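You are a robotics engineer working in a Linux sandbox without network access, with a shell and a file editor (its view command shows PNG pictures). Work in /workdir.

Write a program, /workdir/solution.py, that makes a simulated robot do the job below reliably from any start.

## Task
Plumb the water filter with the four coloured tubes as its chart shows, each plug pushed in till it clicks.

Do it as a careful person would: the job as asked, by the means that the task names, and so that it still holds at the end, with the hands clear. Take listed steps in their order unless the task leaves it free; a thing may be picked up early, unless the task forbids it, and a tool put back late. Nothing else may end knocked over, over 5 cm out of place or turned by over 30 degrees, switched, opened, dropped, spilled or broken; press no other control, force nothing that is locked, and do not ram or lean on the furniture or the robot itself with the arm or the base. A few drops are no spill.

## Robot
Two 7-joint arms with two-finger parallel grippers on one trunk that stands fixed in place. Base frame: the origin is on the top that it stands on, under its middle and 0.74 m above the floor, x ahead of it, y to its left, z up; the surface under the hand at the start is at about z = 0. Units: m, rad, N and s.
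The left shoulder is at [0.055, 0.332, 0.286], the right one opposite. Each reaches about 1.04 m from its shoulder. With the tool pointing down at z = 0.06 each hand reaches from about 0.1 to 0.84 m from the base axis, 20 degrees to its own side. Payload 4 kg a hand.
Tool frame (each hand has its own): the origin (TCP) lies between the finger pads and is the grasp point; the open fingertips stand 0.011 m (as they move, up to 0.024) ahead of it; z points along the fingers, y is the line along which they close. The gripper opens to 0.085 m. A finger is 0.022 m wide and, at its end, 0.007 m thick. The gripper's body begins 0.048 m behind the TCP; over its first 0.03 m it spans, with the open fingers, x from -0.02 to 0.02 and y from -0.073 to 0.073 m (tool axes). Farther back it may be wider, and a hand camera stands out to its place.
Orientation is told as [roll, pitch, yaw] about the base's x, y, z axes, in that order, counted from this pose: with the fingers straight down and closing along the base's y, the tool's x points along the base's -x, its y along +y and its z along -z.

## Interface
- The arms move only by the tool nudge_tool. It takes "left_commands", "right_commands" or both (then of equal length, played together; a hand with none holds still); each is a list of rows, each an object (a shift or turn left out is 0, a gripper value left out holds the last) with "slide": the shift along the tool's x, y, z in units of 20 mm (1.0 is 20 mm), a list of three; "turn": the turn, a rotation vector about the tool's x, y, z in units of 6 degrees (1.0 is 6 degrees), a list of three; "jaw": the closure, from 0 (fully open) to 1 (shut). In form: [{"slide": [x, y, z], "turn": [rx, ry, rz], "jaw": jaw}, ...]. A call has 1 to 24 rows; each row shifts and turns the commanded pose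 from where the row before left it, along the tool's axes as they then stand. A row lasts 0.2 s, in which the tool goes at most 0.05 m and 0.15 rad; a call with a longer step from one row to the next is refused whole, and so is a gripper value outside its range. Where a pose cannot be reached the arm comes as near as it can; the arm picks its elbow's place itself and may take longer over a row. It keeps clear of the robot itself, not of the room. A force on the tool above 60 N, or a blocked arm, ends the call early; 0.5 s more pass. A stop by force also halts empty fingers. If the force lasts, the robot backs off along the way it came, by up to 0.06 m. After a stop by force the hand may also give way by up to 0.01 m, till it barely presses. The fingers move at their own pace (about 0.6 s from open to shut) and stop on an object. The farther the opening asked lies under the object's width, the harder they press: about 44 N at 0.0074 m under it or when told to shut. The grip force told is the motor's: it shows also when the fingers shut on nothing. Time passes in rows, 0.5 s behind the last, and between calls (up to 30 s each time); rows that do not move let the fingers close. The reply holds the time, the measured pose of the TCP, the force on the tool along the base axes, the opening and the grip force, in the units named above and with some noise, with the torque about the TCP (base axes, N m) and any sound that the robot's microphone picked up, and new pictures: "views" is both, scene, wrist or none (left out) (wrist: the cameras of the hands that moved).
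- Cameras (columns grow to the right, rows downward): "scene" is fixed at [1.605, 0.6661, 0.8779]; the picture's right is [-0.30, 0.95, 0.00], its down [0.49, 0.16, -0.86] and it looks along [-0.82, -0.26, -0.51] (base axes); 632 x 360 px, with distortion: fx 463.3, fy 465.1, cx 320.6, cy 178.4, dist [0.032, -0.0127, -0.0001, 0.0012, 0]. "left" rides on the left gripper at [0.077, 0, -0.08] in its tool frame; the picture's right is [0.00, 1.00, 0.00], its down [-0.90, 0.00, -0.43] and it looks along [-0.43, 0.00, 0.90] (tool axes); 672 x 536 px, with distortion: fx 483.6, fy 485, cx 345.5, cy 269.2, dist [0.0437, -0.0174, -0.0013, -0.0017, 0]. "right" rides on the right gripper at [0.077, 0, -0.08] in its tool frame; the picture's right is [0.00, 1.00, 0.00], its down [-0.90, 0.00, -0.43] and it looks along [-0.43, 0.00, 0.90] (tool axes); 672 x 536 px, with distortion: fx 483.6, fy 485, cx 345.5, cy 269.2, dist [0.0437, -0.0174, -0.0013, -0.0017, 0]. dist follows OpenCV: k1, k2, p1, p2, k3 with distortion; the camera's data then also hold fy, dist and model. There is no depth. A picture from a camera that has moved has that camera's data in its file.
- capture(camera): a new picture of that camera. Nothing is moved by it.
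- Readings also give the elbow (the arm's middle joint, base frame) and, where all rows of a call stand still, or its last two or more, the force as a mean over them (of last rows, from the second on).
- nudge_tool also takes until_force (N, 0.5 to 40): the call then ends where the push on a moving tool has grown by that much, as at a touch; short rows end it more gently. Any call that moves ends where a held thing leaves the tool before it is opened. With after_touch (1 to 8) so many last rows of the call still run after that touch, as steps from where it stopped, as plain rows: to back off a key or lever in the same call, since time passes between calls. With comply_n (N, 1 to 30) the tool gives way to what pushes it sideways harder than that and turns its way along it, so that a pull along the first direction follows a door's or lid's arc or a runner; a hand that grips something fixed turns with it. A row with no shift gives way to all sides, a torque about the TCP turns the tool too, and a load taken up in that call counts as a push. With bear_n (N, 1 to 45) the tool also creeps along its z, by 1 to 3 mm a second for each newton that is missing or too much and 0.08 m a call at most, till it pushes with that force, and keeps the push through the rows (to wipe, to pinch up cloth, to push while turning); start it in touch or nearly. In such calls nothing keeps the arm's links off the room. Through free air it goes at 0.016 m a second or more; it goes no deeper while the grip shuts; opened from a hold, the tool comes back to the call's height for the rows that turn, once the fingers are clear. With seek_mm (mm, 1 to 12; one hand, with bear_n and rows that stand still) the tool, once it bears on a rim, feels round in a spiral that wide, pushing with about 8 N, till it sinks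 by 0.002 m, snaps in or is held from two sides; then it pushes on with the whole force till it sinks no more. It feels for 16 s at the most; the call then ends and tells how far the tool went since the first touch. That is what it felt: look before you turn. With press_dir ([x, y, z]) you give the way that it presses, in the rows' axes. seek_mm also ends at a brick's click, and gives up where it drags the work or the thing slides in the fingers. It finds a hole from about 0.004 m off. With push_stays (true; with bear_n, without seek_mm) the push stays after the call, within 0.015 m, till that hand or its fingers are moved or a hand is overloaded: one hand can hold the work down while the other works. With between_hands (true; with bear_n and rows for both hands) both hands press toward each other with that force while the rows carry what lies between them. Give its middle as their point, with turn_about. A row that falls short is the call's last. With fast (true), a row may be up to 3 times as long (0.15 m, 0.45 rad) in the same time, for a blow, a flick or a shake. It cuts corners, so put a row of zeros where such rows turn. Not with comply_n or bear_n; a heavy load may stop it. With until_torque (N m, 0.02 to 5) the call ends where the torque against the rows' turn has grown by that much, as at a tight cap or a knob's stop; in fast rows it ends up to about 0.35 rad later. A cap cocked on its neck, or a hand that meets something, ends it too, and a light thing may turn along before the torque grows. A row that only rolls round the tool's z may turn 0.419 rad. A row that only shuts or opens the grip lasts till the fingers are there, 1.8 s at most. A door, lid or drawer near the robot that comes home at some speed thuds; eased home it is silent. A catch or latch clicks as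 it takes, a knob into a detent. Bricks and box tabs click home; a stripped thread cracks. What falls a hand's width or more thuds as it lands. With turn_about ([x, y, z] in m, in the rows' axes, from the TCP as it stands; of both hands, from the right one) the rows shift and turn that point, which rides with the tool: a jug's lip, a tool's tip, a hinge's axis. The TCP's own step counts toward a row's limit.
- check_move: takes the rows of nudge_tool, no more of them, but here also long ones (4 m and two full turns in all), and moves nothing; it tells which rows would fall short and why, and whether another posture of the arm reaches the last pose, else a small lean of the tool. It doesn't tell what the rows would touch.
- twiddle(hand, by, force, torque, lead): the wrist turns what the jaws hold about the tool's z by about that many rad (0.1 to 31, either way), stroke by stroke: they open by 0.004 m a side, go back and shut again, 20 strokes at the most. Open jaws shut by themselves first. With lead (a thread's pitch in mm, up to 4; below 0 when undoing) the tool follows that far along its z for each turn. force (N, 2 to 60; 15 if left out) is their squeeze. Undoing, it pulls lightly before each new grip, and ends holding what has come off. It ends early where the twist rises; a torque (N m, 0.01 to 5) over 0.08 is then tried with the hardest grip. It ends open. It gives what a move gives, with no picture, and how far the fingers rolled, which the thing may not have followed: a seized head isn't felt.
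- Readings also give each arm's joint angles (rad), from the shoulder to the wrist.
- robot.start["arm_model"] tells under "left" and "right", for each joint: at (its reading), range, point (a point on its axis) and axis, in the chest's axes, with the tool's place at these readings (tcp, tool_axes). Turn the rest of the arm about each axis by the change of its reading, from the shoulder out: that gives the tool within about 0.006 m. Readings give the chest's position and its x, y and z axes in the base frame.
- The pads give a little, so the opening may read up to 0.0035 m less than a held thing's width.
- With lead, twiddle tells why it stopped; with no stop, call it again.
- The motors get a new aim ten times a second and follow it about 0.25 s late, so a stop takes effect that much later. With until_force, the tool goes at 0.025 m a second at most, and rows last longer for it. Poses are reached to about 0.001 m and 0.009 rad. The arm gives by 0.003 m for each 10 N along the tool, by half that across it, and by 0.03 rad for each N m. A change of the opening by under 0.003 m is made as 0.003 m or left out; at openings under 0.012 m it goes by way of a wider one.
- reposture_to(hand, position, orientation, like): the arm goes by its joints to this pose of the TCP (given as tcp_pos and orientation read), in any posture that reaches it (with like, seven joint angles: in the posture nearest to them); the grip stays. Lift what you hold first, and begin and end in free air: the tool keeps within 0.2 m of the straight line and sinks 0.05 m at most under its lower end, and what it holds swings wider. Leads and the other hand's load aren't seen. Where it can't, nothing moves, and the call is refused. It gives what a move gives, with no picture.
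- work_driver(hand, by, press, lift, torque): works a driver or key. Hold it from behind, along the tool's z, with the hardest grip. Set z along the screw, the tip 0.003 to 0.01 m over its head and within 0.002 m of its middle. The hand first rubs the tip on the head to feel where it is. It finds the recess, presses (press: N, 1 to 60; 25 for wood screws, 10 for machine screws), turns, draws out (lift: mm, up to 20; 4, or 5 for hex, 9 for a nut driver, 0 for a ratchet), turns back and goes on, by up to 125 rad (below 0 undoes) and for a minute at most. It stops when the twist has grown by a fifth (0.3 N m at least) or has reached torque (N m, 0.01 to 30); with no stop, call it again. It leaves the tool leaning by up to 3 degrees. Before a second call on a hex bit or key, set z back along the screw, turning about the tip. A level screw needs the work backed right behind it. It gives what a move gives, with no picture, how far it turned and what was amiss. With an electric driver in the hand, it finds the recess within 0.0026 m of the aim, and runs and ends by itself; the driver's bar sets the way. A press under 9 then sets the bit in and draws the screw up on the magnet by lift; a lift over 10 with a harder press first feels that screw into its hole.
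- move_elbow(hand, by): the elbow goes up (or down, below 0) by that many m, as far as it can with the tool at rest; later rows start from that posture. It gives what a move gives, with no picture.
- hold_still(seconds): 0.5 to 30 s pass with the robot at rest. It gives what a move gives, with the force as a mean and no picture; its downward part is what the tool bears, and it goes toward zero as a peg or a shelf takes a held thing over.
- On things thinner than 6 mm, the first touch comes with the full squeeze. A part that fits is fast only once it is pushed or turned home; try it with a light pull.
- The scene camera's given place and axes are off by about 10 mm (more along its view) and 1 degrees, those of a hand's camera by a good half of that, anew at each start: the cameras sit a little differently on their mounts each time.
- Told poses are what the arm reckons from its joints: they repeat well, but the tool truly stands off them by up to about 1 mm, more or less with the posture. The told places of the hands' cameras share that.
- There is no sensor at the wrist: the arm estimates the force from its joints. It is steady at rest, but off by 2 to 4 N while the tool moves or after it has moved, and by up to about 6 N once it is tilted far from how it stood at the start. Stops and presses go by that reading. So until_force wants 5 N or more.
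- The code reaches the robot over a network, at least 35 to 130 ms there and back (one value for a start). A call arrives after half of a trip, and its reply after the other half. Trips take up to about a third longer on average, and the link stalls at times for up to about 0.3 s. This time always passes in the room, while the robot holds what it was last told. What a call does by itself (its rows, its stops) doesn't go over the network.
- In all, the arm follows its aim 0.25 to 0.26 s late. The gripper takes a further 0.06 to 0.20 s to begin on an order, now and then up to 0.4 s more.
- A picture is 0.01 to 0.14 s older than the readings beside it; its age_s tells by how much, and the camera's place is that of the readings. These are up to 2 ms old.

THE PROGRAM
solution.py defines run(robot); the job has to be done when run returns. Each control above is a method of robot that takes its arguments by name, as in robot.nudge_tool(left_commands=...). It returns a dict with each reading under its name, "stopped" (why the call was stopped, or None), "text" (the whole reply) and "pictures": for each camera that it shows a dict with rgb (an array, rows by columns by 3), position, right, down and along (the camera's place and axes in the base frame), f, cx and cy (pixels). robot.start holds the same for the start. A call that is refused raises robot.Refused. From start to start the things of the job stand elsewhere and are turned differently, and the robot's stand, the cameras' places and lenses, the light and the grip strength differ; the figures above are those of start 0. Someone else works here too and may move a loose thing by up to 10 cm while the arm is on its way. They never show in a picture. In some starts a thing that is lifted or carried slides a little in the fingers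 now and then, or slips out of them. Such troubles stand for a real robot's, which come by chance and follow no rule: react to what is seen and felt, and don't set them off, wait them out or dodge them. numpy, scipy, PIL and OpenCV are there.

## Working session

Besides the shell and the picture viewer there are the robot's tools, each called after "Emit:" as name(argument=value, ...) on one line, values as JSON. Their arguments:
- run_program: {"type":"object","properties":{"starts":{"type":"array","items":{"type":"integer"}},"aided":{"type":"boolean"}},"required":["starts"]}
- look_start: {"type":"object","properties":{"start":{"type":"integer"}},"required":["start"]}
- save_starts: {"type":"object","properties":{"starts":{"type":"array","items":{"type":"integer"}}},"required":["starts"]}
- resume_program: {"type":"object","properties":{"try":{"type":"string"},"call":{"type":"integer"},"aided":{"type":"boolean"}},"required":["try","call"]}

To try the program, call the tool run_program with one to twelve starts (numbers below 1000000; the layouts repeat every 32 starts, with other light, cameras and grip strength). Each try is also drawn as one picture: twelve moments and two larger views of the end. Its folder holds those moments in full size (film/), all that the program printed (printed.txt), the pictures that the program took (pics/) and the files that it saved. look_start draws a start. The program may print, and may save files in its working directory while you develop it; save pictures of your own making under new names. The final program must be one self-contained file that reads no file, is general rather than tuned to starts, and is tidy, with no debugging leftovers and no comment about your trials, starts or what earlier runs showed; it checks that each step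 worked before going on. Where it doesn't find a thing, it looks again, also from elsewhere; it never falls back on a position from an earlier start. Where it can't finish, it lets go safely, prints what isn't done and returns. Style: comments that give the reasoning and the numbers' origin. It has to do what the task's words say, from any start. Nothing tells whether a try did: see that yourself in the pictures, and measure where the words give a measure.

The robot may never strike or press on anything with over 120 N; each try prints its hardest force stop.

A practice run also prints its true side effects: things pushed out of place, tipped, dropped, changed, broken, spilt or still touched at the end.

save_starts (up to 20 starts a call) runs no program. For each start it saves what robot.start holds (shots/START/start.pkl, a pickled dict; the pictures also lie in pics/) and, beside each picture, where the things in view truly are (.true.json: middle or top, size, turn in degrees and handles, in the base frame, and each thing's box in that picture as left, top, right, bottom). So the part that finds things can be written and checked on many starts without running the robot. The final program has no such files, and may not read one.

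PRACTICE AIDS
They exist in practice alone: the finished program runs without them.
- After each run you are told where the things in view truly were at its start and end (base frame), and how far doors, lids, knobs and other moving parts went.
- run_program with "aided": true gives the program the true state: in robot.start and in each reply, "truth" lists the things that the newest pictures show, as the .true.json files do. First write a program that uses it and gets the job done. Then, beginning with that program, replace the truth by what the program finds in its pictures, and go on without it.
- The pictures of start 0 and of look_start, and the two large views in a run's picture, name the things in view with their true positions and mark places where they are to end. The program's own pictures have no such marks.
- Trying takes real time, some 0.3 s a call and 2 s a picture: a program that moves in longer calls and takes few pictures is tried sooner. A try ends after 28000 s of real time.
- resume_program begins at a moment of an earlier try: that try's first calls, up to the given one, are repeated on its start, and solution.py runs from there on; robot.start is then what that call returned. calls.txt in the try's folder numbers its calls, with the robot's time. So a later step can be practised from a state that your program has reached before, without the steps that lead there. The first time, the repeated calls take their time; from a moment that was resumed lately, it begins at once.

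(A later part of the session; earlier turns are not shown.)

```bash
cd /workdir && cp solution.py final_060.py && rm -rf src_v6 && cp -r src src_v6 && sed -n 1,560p solution.py
```

```text
"""Plumb the water filter: find it, read its chart, and plug in the four tubes with one hand.

The filter is found roughly in the scene picture, then measured with the camera of the nearer hand.
After that the work goes in rounds. Each begins with a fresh look at the table, which shows what the
last one achieved and where the tubes lie now, and then does one thing: it plugs in a loose plug,
draws a covered one into the open, or presses one home that has not clicked.

Nearly everything is reckoned in the filter's frame: the origin lies on the table under the middle
of the face with the sockets, x points out of that face, y along it to a viewer's right, z up.
Lengths are in metres. The sizes of the filter and the plugs were measured in hand-camera pictures.
"""
import contextlib
import functools
import itertools

import cv2
import numpy as np
from scipy.optimize import least_squares
from scipy.spatial import ConvexHull, QhullError, cKDTree
from scipy.spatial.transform import Rotation

X, Y, Z = np.eye(3)
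COLOURS = ("red", "yellow", "green", "blue")

# The filter: eight sockets in a row, each a dark disc round a hole, and above them the chart,
# which draws that row to a smaller scale as eight black dots with a coloured line under each.
SOCKET_Y = np.array([-0.215, -0.146, -0.094, -0.026, 0.026, 0.094, 0.146, 0.215])
SOCKETS = np.c_[np.zeros(8), SOCKET_Y, np.full(8, 0.040)]
DISC_RADIUS = 0.011
CHART_X = -0.091
DOTS = np.c_[np.full(8, CHART_X), 0.813 * SOCKET_Y, np.full(8, 0.414)]


# ---------------------------------------------------------------- geometry and cameras

def turn(vector):
    """The rotation matrix of a rotation vector."""
    return cv2.Rodrigues(np.asarray(vector, float))[0]


def turn_vector(matrix):
    return Rotation.from_matrix(matrix).as_rotvec()


def unit(vector):
    return vector / np.linalg.norm(vector)


def over(values, limit):
    return np.maximum(values - limit, 0.0)


def ramp(values, low, high):
    return np.clip((values - low) / (high - low), 0, 1)


class Frame:
    """An upright frame that stands on the table, given by its place and yaw in the base frame."""

    def __init__(self, x=0.0, y=0.0, yaw=0.0):
        self.numbers = np.array([x, y, yaw])
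        self.origin = np.array([x, y, 0.0])
        self.axes = turn(yaw * Z)

    def from_base(self, points):
        return (np.asarray(points) - self.origin) @ self.axes

    def to_base(self, points):
        return np.asarray(points) @ self.axes.T + self.origin


class View:
    """A picture and its camera in a frame. mount is how the camera truly sits, as a shift and a
    rotation vector in the camera's own axes."""

    def __init__(self, picture, frame=Frame(), mount=np.zeros(6)):
        self.picture = picture
        self.rgb = picture["rgb"]
        told = Rotation.from_matrix(np.array([picture[k] for k in ("right", "down", "along")]).T).as_matrix()
        self.position = frame.from_base(picture["position"] + told @ mount[:3])
        self.axes = frame.axes.T @ told @ turn(mount[3:])
        self.focal = np.array([picture["f"], picture.get("fy", picture["f"])])
        self.centre = np.array([picture["cx"], picture["cy"]])
        self.dist = np.array(picture.get("dist", np.zeros(5)), float)
        self.blind = np.zeros(self.rgb.shape[:2], np.uint8)

    def project(self, points):
        """Pixels of points (any shape, x y z last); those behind or far beside the camera land outside."""
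        local = (points - self.position) @ self.axes
        depth = np.maximum(local[..., 2], 1e-4)
        x, y = np.clip(local[..., 0] / depth, -1.5, 1.5), np.clip(local[..., 1] / depth, -1.5, 1.5)
        k1, k2, p1, p2, k3 = self.dist
        r2 = np.minimum(x * x + y * y, 2.0)
        gain = 1 + r2 * (k1 + r2 * (k2 + r2 * k3))
        u = x * gain + 2 * p1 * x * y + p2 * (r2 + 2 * x * x)
        v = y * gain + p1 * (r2 + 2 * y * y) + 2 * p2 * x * y
        return np.stack([u, v], -1) * self.focal + self.centre

    def ray(self, pixel):
        flat = cv2.undistortPoints(((np.asarray(pixel, float) - self.centre) / self.focal).reshape(1, 1, 2),
                                   np.eye(3), self.dist).ravel()
        return self.axes @ np.r_[flat, 1.0]

    def sample(self, image, points):
        """What an image of the picture's size holds where these points appear; NaN beside it."""
        return read_pixels(image, self.project(points))

    def cover(self, corners):
        """Marks the part of the picture that a solid hides."""
        cv2.fillConvexPoly(self.blind, cv2.convexHull(self.project(corners).astype(np.int32)), 1)

    def tints(self):
        return tint_maps(self)


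def read_pixels(image, pixels):
    """Bilinear look-up at pixels of any shape."""
    flat = pixels.reshape(-1, 2).astype(np.float32)
    count, row = len(flat), 1024          # remap takes no side over 32767, so fold the list into rows
    flat = np.pad(flat, ((0, row - count % row), (0, 0))).reshape(-1, row, 2)
    values = cv2.remap(image, flat, None, cv2.INTER_LINEAR, borderValue=(np.nan,) * 4)
    return values.reshape((-1,) + image.shape[2:])[:count].reshape(pixels.shape[:-1] + image.shape[2:])


def log_colour(rgb, blur):
    """Log RGB: light and colour cast then only add a constant. The 10 keeps dark noise down."""
    return np.log(cv2.GaussianBlur(rgb.astype(np.float32), (0, 0), blur) + 10)


# ---------------------------------------------------------------- finding the filter roughly

# Coloured patches as (middle, ways to white next to it, log colour against that white, weight).
LABELS = [((-0.017, y, 0.152), [(0, 0, 0.055), (0, 0, -0.045)], colour, 2.0) for y, colour in
          ((-0.12, (-1.0, -1.0, -1.0)), (0.0, (-0.12, -0.5, -1.2)), (0.12, (-1.0, -0.25, -0.25)))]
SWATCHES = [((CHART_X, -0.177, z), [(0, -0.026, 0)], colour, 1.0) for z, colour in
            ((0.323, (-0.2, -1.6, -1.6)), (0.299, (0.0, -0.15, -1.8)),
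             (0.275, (-1.6, -0.4, -1.1)), (0.251, (-1.6, -0.85, 0.0)))]
SPOTS = ([(s, [(0, 0.02, 0), (0, -0.02, 0), (0, 0, 0.017)], (-1.0, -1.0, -1.0), 0.7) for s in SOCKETS]
         + [(d, [(0, 0.014, 0), (0, -0.014, 0)], (-1.0, -1.0, -1.0), 0.4) for d in DOTS])


def patch_score(view, image, poses, patches):
    """How well the patches show at each pose (x, y, z, yaw) of the filter. A hidden patch only
    fails to add its share, so an arm in front of the filter does no harm."""
    cos, sin = np.cos(poses[:, 3]), np.sin(poses[:, 3])

    def colour_at(p):
        placed = poses[:, :3] + np.c_[cos * p[0] - sin * p[1], sin * p[0] + cos * p[1], np.full(len(poses), p[2])]
        return view.sample(image, placed)

    shade_counts_half = np.eye(3) - 0.5 / 3
    total = 0
    for middle, ways, colour, weight in patches:
        expected = shade_counts_half @ colour
        inner = colour_at(middle)
        shares = []
        for way in ways:
            seen = np.nan_to_num(inner - colour_at(np.add(middle, way))) @ shade_counts_half
            size = np.linalg.norm(seen, axis=1) + 1e-6
            strength = np.tanh(2.5 * size / np.linalg.norm(expected))
            shares.append(strength * np.clip((seen @ unit(expected) / size - 0.6) / 0.35, 0, 1))
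        total = total + weight * np.min(shares, axis=0)
    facing = (view.position[0] - poses[:, 0]) * cos + (view.position[1] - poses[:, 1]) * sin > 0.05
    return total * facing


def refine_place(view, image, pose):
    """A shrinking random search round a pose of the filter; gives the best pose and its score."""
    random = np.random.default_rng(0)
    for spread, count in ((1.0, 5000), (0.4, 1500), (0.15, 500)):
        guesses = np.vstack([pose, pose + spread * random.normal(size=(count, 4)) * (0.015, 0.015, 0.012, 0.1)])
        scores = patch_score(view, image, guesses, LABELS + SWATCHES + SPOTS)
        pose = guesses[scores.argmax()]
    return pose, scores.max()


def locate_filter(picture):
    """The filter's frame to a few centimetres, or None. A grid over everything within reach is tried
    on the big labels, then its best places are refined on all marks. The height is left free by
    3 cm, since a camera's axes may be a degree off. Half of the marks' weight must show."""
    view = View(picture)
    grid = np.stack(np.meshgrid(np.arange(0.1, 1.0, 0.02), np.arange(-0.9, 0.9, 0.02), (-0.025, 0, 0.025),
                                np.radians(np.arange(0, 360, 8))), -1).reshape(-1, 4)
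    scores = patch_score(view, log_colour(view.rgb, 1.5), grid, LABELS)
    image = log_colour(view.rgb, 0.7)
    found = []
    for _ in range(25):
        pose = grid[scores.argmax()]
        scores[np.abs((grid - pose) / (0.035, 0.035, 0.03, 0.2)).max(axis=1) < 1] = 0
        found.append(refine_place(view, image, pose))
    pose, score = max(found, key=lambda f: f[1])
    return Frame(*pose[[0, 1, 3]]) if score > 9.5 else None


# ---------------------------------------------------------------- sockets and calibration

def rim_pixels(view, shade, socket, reach, least):
    """Pixels on the rim of a socket's disc, sought within reach of where it should be; None unless
    that share (least) of the rim shows. shade is the picture's log brightness."""
    angles = np.linspace(0, 2 * np.pi, 60, endpoint=False)
    spokes = np.outer(np.cos(angles), Y) + np.outer(np.sin(angles), Z)
    steps = np.arange(-reach, reach + 1e-6, 0.0007)
    centres = socket + np.array([y * Y + z * Z for y in steps for z in steps])
    inner, outer = (view.sample(shade, centres[:, None] + (DISC_RADIUS + d) * spokes) for d in (-0.0013, 0.0013))
    centre = centres[np.clip(np.nan_to_num(outer - inner), 0, 0.4).sum(axis=1).argmax()]

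    radii = DISC_RADIUS + np.linspace(-0.0025, 0.0025, 51)
    profile = np.exp(np.nan_to_num(view.sample(shade, centre + radii[:, None, None] * spokes)))
    dark, light = profile[:8].mean(axis=0), profile[-8:].mean(axis=0)
    # The rim lies where the brightness is half way from the disc's to the face's.
    rim = radii[-1] - 0.005 * np.clip((profile - dark) / np.maximum(light - dark, 1e-3), 0, 1).mean(axis=0)
    good = (light > 1.3 * dark) & (dark > 5) & (np.abs(rim - DISC_RADIUS) < 0.0012)
    if good.mean() < least:
        return None
    terms = np.c_[spokes[:, 1:], np.ones(len(angles))]
    circle = least_squares(lambda c: (terms @ c - rim)[good], (0, 0, DISC_RADIUS), loss="cauchy", f_scale=0.0002).x
    good &= np.abs(terms @ circle - rim) < 0.0005
    return view.project(centre + rim[good, None] * spokes[good]) if good.mean() >= least else None


def find_rims(view, reach, least):
    """The rims in a view as (socket number, rays in the camera's axes) for each socket that shows."""
    shade = np.log(cv2.GaussianBlur(view.rgb.astype(np.float32).mean(axis=2), (0, 0), 0.6) + 2)
    rims = []
    for number, socket in enumerate(SOCKETS):
        pixels = rim_pixels(view, shade, socket, reach, least)
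        if pixels is not None:
            rims.append((number, np.array([view.ray(p) for p in pixels]) @ view.axes))
    return rims


def rim_errors(position, axes, rims):
    """By how many mm the rays miss their rims on the face."""
    errors = []
    for number, rays in rims:
        rays = rays @ axes.T
        hits = position - rays * (position[0] / rays[:, :1])
        errors.append(1000 * (np.linalg.norm(hits - SOCKETS[number], axis=1) - DISC_RADIUS))
    return np.concatenate(errors)


def socket_shift(view):
    """Where the sockets are in a view against where they should be: the arm stands off its reckoning
    by up to a millimetre, and differently in each posture."""
    rims = find_rims(view, 0.003, 0.4)
    if not rims:
        return np.zeros(3)
    return least_squares(lambda s: np.r_[0.5 * rim_errors(view.position - s / 1000, view.axes, rims), s],
                         np.zeros(3)).x / 1000


def finger_column(view, point):
    """The picture's column about which the fingers are symmetric, in the rows of a point between them."""
    column, row = view.project(point).astype(int)
    slopes = np.diff(log_colour(view.rgb, 1.0)[row - 12:row + 12].mean(axis=2), axis=1)
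    mirrored = sum(np.convolve(slope, slope) for slope in slopes)[2 * column - 120:2 * column + 120]
    return column - 60 + (mirrored.argmin() + 1) / 2


def calibrate(sightings, frame):
    """The filter's frame, the camera's mount and the typical miss (mm) that explain sightings from
    several sides: (picture, rims, a point between the fingers in the base frame, its column).
    The mount is held near nought by its stated scatter: 6 mm, more along the view, and 0.6 degrees."""
    def errors(numbers):
        placed, mount = Frame(*numbers[:3]), numbers[3:]
        parts = [mount / (0.006, 0.006, 0.012, 0.01, 0.01, 0.01)]
        for picture, rims, point, column in sightings:
            view = View(picture, placed, mount)
            # The points of one rim err together, so that they count as a few only.
            parts.append(0.5 * rim_errors(view.position, view.axes, rims))
            parts.append(view.project(placed.from_base(point))[:1] - column)
        return np.concatenate(parts)

    fit = least_squares(errors, np.r_[frame.numbers, np.zeros(6)], x_scale=0.01, loss="soft_l1", f_scale=0.5)
    return Frame(*fit.x[:3]), fit.x[3:], 2 * np.median(np.abs(fit.fun))


# ---------------------------------------------------------------- plugs in pictures

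# A plug along its axis, from the middle of its eight-sided body: (from, to, radius there, radius there).
BODY = (-0.012, 0.012, 0.00866, 0.00866)
COLLAR = (-0.020, -0.012, 0.005, 0.006)
TUBE_END = (-0.028, -0.020, 0.003, 0.003)
TIP, STEM_RADIUS = 0.029, 0.00315       # the white stem
LYING = 0.008                           # the axis' height on the table: half the body's 16 mm across flats
FACING = turn(np.pi * Z)                # the axes of a plug that points at the face
TABLE = np.mgrid[0.01:0.27:0.005, -0.28:0.34:0.005, 0:1].reshape(3, -1).T


def tint_maps(view):
    """How surely each pixel shows each tube's colour, and how surely white; NaN behind the fingers.
    Log colour ratios are taken against the table's, which cancels light and cast; each ramp is
    centred half way from the table to its colour."""
    image = log_colour(view.rgb, 0.8)
    image[view.blind > 0] = np.nan
    table = view.sample(image, TABLE)
    image -= np.nanmedian(table if np.isfinite(table).sum() > 100 else image.reshape(-1, 3), axis=0)
    redder, less_blue = image[..., 0] - image[..., 1], image[..., 1] - image[..., 2]
    yellower = less_blue - 1.5 * redder + 0.3 * image.mean(axis=2)
    colours = np.dstack([ramp(redder, 0.2, 0.5),
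                         ramp(yellower, 0.25, 0.55) * ramp(redder, -0.42, -0.25),
                         ramp(-redder, 0.25, 0.5) * ramp(less_blue - redder, 0.15, 0.45),
                         ramp(-less_blue, 0.45, 0.7)])
    return colours, ramp(-redder - less_blue, 0.2, 0.35) * (1 - colours.max(axis=2))


def own_and_others(view, colour):
    """Where a tube's colour shows, and where other tubes do, which may hide it."""
    colours = view.tints[0]
    return np.ascontiguousarray(colours[..., colour]), np.delete(colours, colour, axis=2).max(axis=2)


def mean_seen(samples):
    """The mean over the views (the first axis) that see each place."""
    return np.nansum(samples, axis=0) / np.maximum(np.isfinite(samples).sum(axis=0), 1)


class Plug:
    """A plug: the number of its colour, the middle of its body, and axes with x toward its tip."""

    def __init__(self, colour, middle, axes, match=0.0):
        self.colour, self.middle, self.axes, self.match = colour, middle, axes, match

    def at(self, local):
        return self.middle + np.asarray(local) @ self.axes.T

    @property
    def yaw(self):
        """The hand's yaw that goes with the plug; nought when it points at the face."""
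        return np.arctan2(-self.axes[1, 0], -self.axes[0, 0])


def axes_along(way):
    """Axes with x along a way and y level."""
    across = unit(np.cross(Z, way))
    return np.c_[unit(way), across, np.cross(unit(way), across)]


def spots(along, across):
    """Points on a plug, from millimetres along its axis and to both sides of it."""
    return np.array([(a, side * b, 0) for a in along for b in across for side in (1, -1)]) / 1000


def match_plugs(views, colour, places):
    """The level plugs of a colour that show at some places, best match first. A plug is a wide patch
    of colour with its tube behind it and its stem ahead; what another tube hides counts half."""
    headings = np.array([turn(a * Z) for a in np.radians(np.arange(0, 360, 7.5))])
    own, others = zip(*[own_and_others(view, colour) for view in views])
    shown = [a + 0.5 * b for a, b in zip(own, others)]
    stem = [view.tints[1] + 0.5 * b for view, b in zip(views, others)]

    def share(images, pattern):
        points = places[:, None, None] + pattern @ headings.transpose(0, 2, 1)
        return mean_seen([view.sample(image, points) for view, image in zip(views, images)]).mean(axis=-1)

    beside = np.vstack([spots((18, 23), (0, 5)), spots((-20, -26), (8,)), spots((-8, 8), (12,))])
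    match = (0.4 * share(shown, spots((-10, -5, 0, 5, 10), (2, 6.5)))
             + 0.25 * share(shown, spots((-16, -22, -28), (1,)))
             + 0.35 * share(stem, spots((19, 22, 25), (1,))) - 0.5 * share(own, beside))
    # One view alone tells no height; then the table is the likeliest.
    match -= 0.5 * np.abs(places[:, 2:] - LYING)
    found = []
    while match.size and match.max() > 0.55:
        place, heading = np.unravel_index(match.argmax(), match.shape)
        found.append(Plug(colour, places[place], headings[heading], match.max()))
        match[np.linalg.norm((places - places[place]) * (1, 1, 0.5), axis=1) < 0.015] = 0
    return found


def outside(view, plug, part, pixels):
    """By how many pixels these lie outside the outline of a part of a plug."""
    angles = (np.arange(8) + 0.5) * np.pi / 4 if part is BODY else np.arange(16) * np.pi / 8
    corners = np.vstack([np.c_[np.full(len(angles), end), radius * np.cos(angles), radius * np.sin(angles)]
                         for end, radius in zip(part[:2], part[2:])])
    sides = ConvexHull(view.project(plug.at(corners)), qhull_options="QJ").equations
    return (pixels @ sides[:, :2].T + sides[:, 2]).max(axis=1)


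def outline_band(view, plug, soft):
    """The pixels round a plug's outline, on a grid of 0.6 mm: how much of its colour each shows, how
    far it counts, and the blur in pixels. soft is that blur in mm."""
    scale = view.focal[0] / np.linalg.norm(plug.middle - view.position) / 1000
    blur = soft * scale + 1
    pixels = view.project(plug.middle) + scale * np.mgrid[-30:30:0.6, -30:30:0.6].reshape(2, -1).T
    edge = np.minimum(outside(view, plug, BODY, pixels), outside(view, plug, COLLAR, pixels))
    # Where the tube leaves the plug its course is unknown, so only a short piece of it counts.
    onward = outside(view, plug, (-0.05, -0.03, 0.005, 0.004), pixels)
    pixels = pixels[(np.abs(edge) < 2 * blur + scale) & ((onward > 0) | (edge < 0))]
    own, others = own_and_others(view, plug.colour)
    seen = read_pixels(cv2.GaussianBlur(np.nan_to_num(own), (0, 0), blur / 2.5), pixels)
    return pixels, np.nan_to_num(seen), np.nan_to_num(1 - read_pixels(others, pixels)), blur


def fit_plug(views, guess, shift, spin):
    """Lays the plug's outline over its colour in some views. shift (m) and spin (rad) are how far it may
    be from the guess along and about the guess's axes. A seventh number widens the outline by some
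    pixels, as colours bleed. The match is the share of the outline that fits in the worst view."""
    def placed(numbers):
        return Plug(guess.colour, guess.at(numbers[:3] * shift), guess.axes @ turn(numbers[3:6] * spin))

    def misfits(numbers):
        plug = placed(numbers)
        for view, (pixels, seen, weight, blur) in zip(views, bands):
            edge = np.min([outside(view, plug, part, pixels) for part in (BODY, COLLAR, TUBE_END)], axis=0)
            yield weight * (ramp(0.5 * numbers[6] - edge, -blur, blur) - seen)

    def errors(numbers):
        # Neighbouring pixels err together: the 0.6 makes a whole outline count as four edges good to 0.3 mm.
        misfit = np.concatenate(list(misfits(numbers)))
        return np.r_[0.6 * misfit / (1 + (misfit / 0.4) ** 2) ** 0.25, numbers]

    numbers = np.zeros(7)
    for soft in (1.5, 0.4):
        bands = [outline_band(view, placed(numbers), soft) for view in views]
        numbers = least_squares(errors, numbers, ftol=1e-3, max_nfev=20).x
    plug = placed(numbers)
    plug.match = min((np.mean(np.abs(misfit[band[2] > 0.5]) < 0.4) for misfit, band in zip(misfits(numbers), bands)
                      if np.sum(band[2] > 0.5) > 300), default=0.0)
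    return plug


def plug_edges():
    """Short pieces (both ends) of a plug's edges that show from behind and above, between the fingers."""
    def corner(along, radius, degrees):
        return np.array([along, radius * np.cos(np.radians(degrees)), radius * np.sin(np.radians(degrees))])

    back, front, radius = BODY[:3]
    edges = [(corner(front, radius, a), corner(front, radius, a + 45)) for a in (22.5, 67.5, 112.5)]
    edges += [(corner(back, radius, a), corner(back, radius, a + 45)) for a in (22.5, 67.5, 112.5, 202.5, 292.5)]
    edges += [(corner(back, radius, a), corner(front, radius, a)) for a in (67.5, 112.5)]
    edges += [(corner(TIP, STEM_RADIUS, a), corner(TIP, STEM_RADIUS, a + 30)) for a in (45, 75, 105)]
    return np.array([(a + share * (b - a), a + (share + 0.01) * (b - a))
                     for a, b in edges for share in np.arange(0.15, 0.9, 0.14)])


def fit_edges(view, guess, shift, spin):
    """Like fit_plug, for a plug in the hand: the fingers hide its outline there, but its facets show.
    A shrinking random search lays their edges on steps of colour; the match is the mean step."""
    image = log_colour(view.rgb, 0.9)
    pieces = plug_edges()
    along = np.diff(view.project(guess.at(pieces)), axis=1)[:, 0]
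    across = 1.3 * along[:, ::-1] * (1, -1) / np.linalg.norm(along, axis=1, keepdims=True)
    random, best = np.random.default_rng(0), np.zeros(6)
    for spread, count in ((1.0, 4000), (0.4, 1200), (0.15, 600), (0.06, 300)):
        guesses = np.vstack([best, best + spread * random.normal(size=(count, 6))])
        turned = pieces[:, 0] @ Rotation.from_rotvec(guesses[:, 3:] * spin).as_matrix().transpose(0, 2, 1)
        pixels = view.project(guess.at(turned + guesses[:, None, :3] * shift))
        steps = np.linalg.norm(read_pixels(image, pixels + across) - read_pixels(image, pixels - across), axis=2)
        scores = np.sqrt(np.nan_to_num(steps)).mean(axis=1) - 0.004 * (guesses ** 2).sum(axis=1)
        best = guesses[scores.argmax()]
    return Plug(guess.colour, guess.at(best[:3] * shift), guess.axes @ turn(best[3:] * spin), scores.max())


# ---------------------------------------------------------------- the tubes in space

CELL = np.array([0.0015, 0.0015, 0.003])
HOME = 0.0105                           # how far before the face the middle of a plug is once it has clicked


def plug_at_socket(colour, socket, out=0.0):
    return Plug(colour, SOCKETS[socket] + (HOME + out) * X, FACING)


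class Scene:
    """The tubes before the face as a cloud of coloured points: of a grid over the table, those points
    stay that show a tube in every view that sees them, and mostly the same one."""

    def __init__(self, views):
        self.views = []
        self.stems = np.empty((0, 3))     # they are white, so that they have to be added plug by plug
        self.points = np.mgrid[0.002:0.34:CELL[0], -0.40:0.36:CELL[1], 0.002:0.066:CELL[2]].reshape(3, -1).T
        self.add(*views)

    def add(self, *views):
        for view in views:
            self.views.append(view)
            self.points = self.points[~(view.sample(view.tints[0].max(axis=2), self.points) < 0.5)]
        seen = np.array([view.sample(view.tints[0], self.points) for view in self.views])
        shares = mean_seen(seen)
        # What only one view sees is taken to lie on the table; else things beside the filter would show here.
        kept = (shares.max(axis=1) > 0.55) & ((np.isfinite(seen[..., 0]).sum(axis=0) > 1) | (self.points[:, 2] < 0.015))
        self.points, self.colours = self.points[kept], shares[kept].argmax(axis=1)

    def add_stem(self, plug):
        """Fills a plug's stem with points, which reach as high over it as the cloud does over a tube."""
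        stem = np.mgrid[BODY[1]:TIP:0.002, -0.003:0.0031:0.002, -0.003:0.006:0.002].reshape(3, -1).T
        self.stems = np.vstack([self.stems, plug.at(stem)])

    def cloud(self, colour):
        return cKDTree(self.points[self.colours == colour])

    def shows_in(self, socket, colours, unseen):
        """Whether these colours cover the place of a plug in a socket, however deep that is in.
        unseen is the answer if no view shows that place."""
        body = SOCKETS[socket] + spots((14, 17, 20), (2, 5))
        seen = np.array([view.sample(view.tints[0], body)[:, colours].max(axis=1) for view in self.views])
        return mean_seen(seen).mean() > 0.6 if np.isfinite(seen).any(axis=0).all() else unseen

    def rough_plugs(self, colour, plugged):
        """The plugs of a colour but for those in some sockets, best match first. A plug's body fills
        a ball of 8 mm, which a tube does by half at most."""
        cloud = self.cloud(colour)
        filled = cloud.query_ball_point(cloud.data, 0.008, return_length=True) * CELL.prod() / (4.19 * 0.008 ** 3)
        places = cloud.data[(filled > 0.6) & (cloud.data[:, 2] < 0.055)]
        for socket in plugged:
            places = places[np.linalg.norm((places - SOCKETS[socket]) * (0.6, 1, 0.7), axis=1) > 0.025]
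        return match_plugs(self.views, colour, places[::len(places) // 1500 + 1])

    def views_of(self, plug):
        """The two views nearest to a plug among those that show it."""
        corners = plug.at(spots((-20, 12), (8,)))
        shown = [view for view in self.views if np.isfinite(view.sample(view.tints[1], corners)).all()]
        return sorted(shown, key=lambda view: np.linalg.norm(view.position - plug.middle))[:2]

    def trace(self, plug):
        """Places on a plug's tube, 6 mm apart and told like plugs, as far as it can be followed. Where
        another tube hides it, it is taken to go straight on."""
        cloud = self.cloud(plug.colour)
        path, way, hidden = [plug.at(COLLAR[0] * X)], -plug.axes[:, 0], 0
        while hidden < 5 and len(path) < 70:
            ahead = path[-1] + 0.006 * way
            near = cloud.data[cloud.query_ball_point(ahead, 0.007)]
            hidden = hidden + 1 if len(near) < 8 else 0
            if not hidden:
                off = near.mean(axis=0) - ahead
                ahead += off - (off @ way) * way
            way = unit(way + unit(ahead - path[-1]) * (1, 1, 0.5))
            path.append(ahead)
        path = path[:len(path) - hidden]
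        return [Plug(plug.colour, here, axes_along(before - after))
                for before, here, after in zip(path, path[2:], path[4:])]

    def under(self, plug, colour):
        """The numbers of the places on a plug's half of its tube where the top of the cloud has another colour."""
        columns = cKDTree(self.points[:, :2])
        numbers = []
        for number, place in enumerate(self.trace(plug)[:36]):
            column = sorted(columns.query_ball_point(place.middle[:2], 0.003), key=lambda n: -self.points[n, 2])
            if np.sum(self.colours[column[:12]] == colour) > 8:
                numbers.append(number)
        return numbers

    def depth_in(self, colour, places):
        """How deep some places lie in the loop of a tube, seen from above."""
        sides = ConvexHull(self.cloud(colour).data[:, :2]).equations
        return -(places[..., :2] @ sides[:, :2].T + sides[:, 2]).max(axis=-1)

    def cuts(self, colour, places, goal):
        """How deep the straight ways from some places to a goal cut into the loop of a tube."""
        return self.depth_in(colour, goal + np.linspace(0, 1, 15)[:, None, None] * (places - goal)).max(axis=0)


# ---------------------------------------------------------------- the arm

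class Trouble(Exception):
    """A step that could not be done."""


# What the arm keeps off, as boxes (low corner, high corner) in the filter's frame.
```

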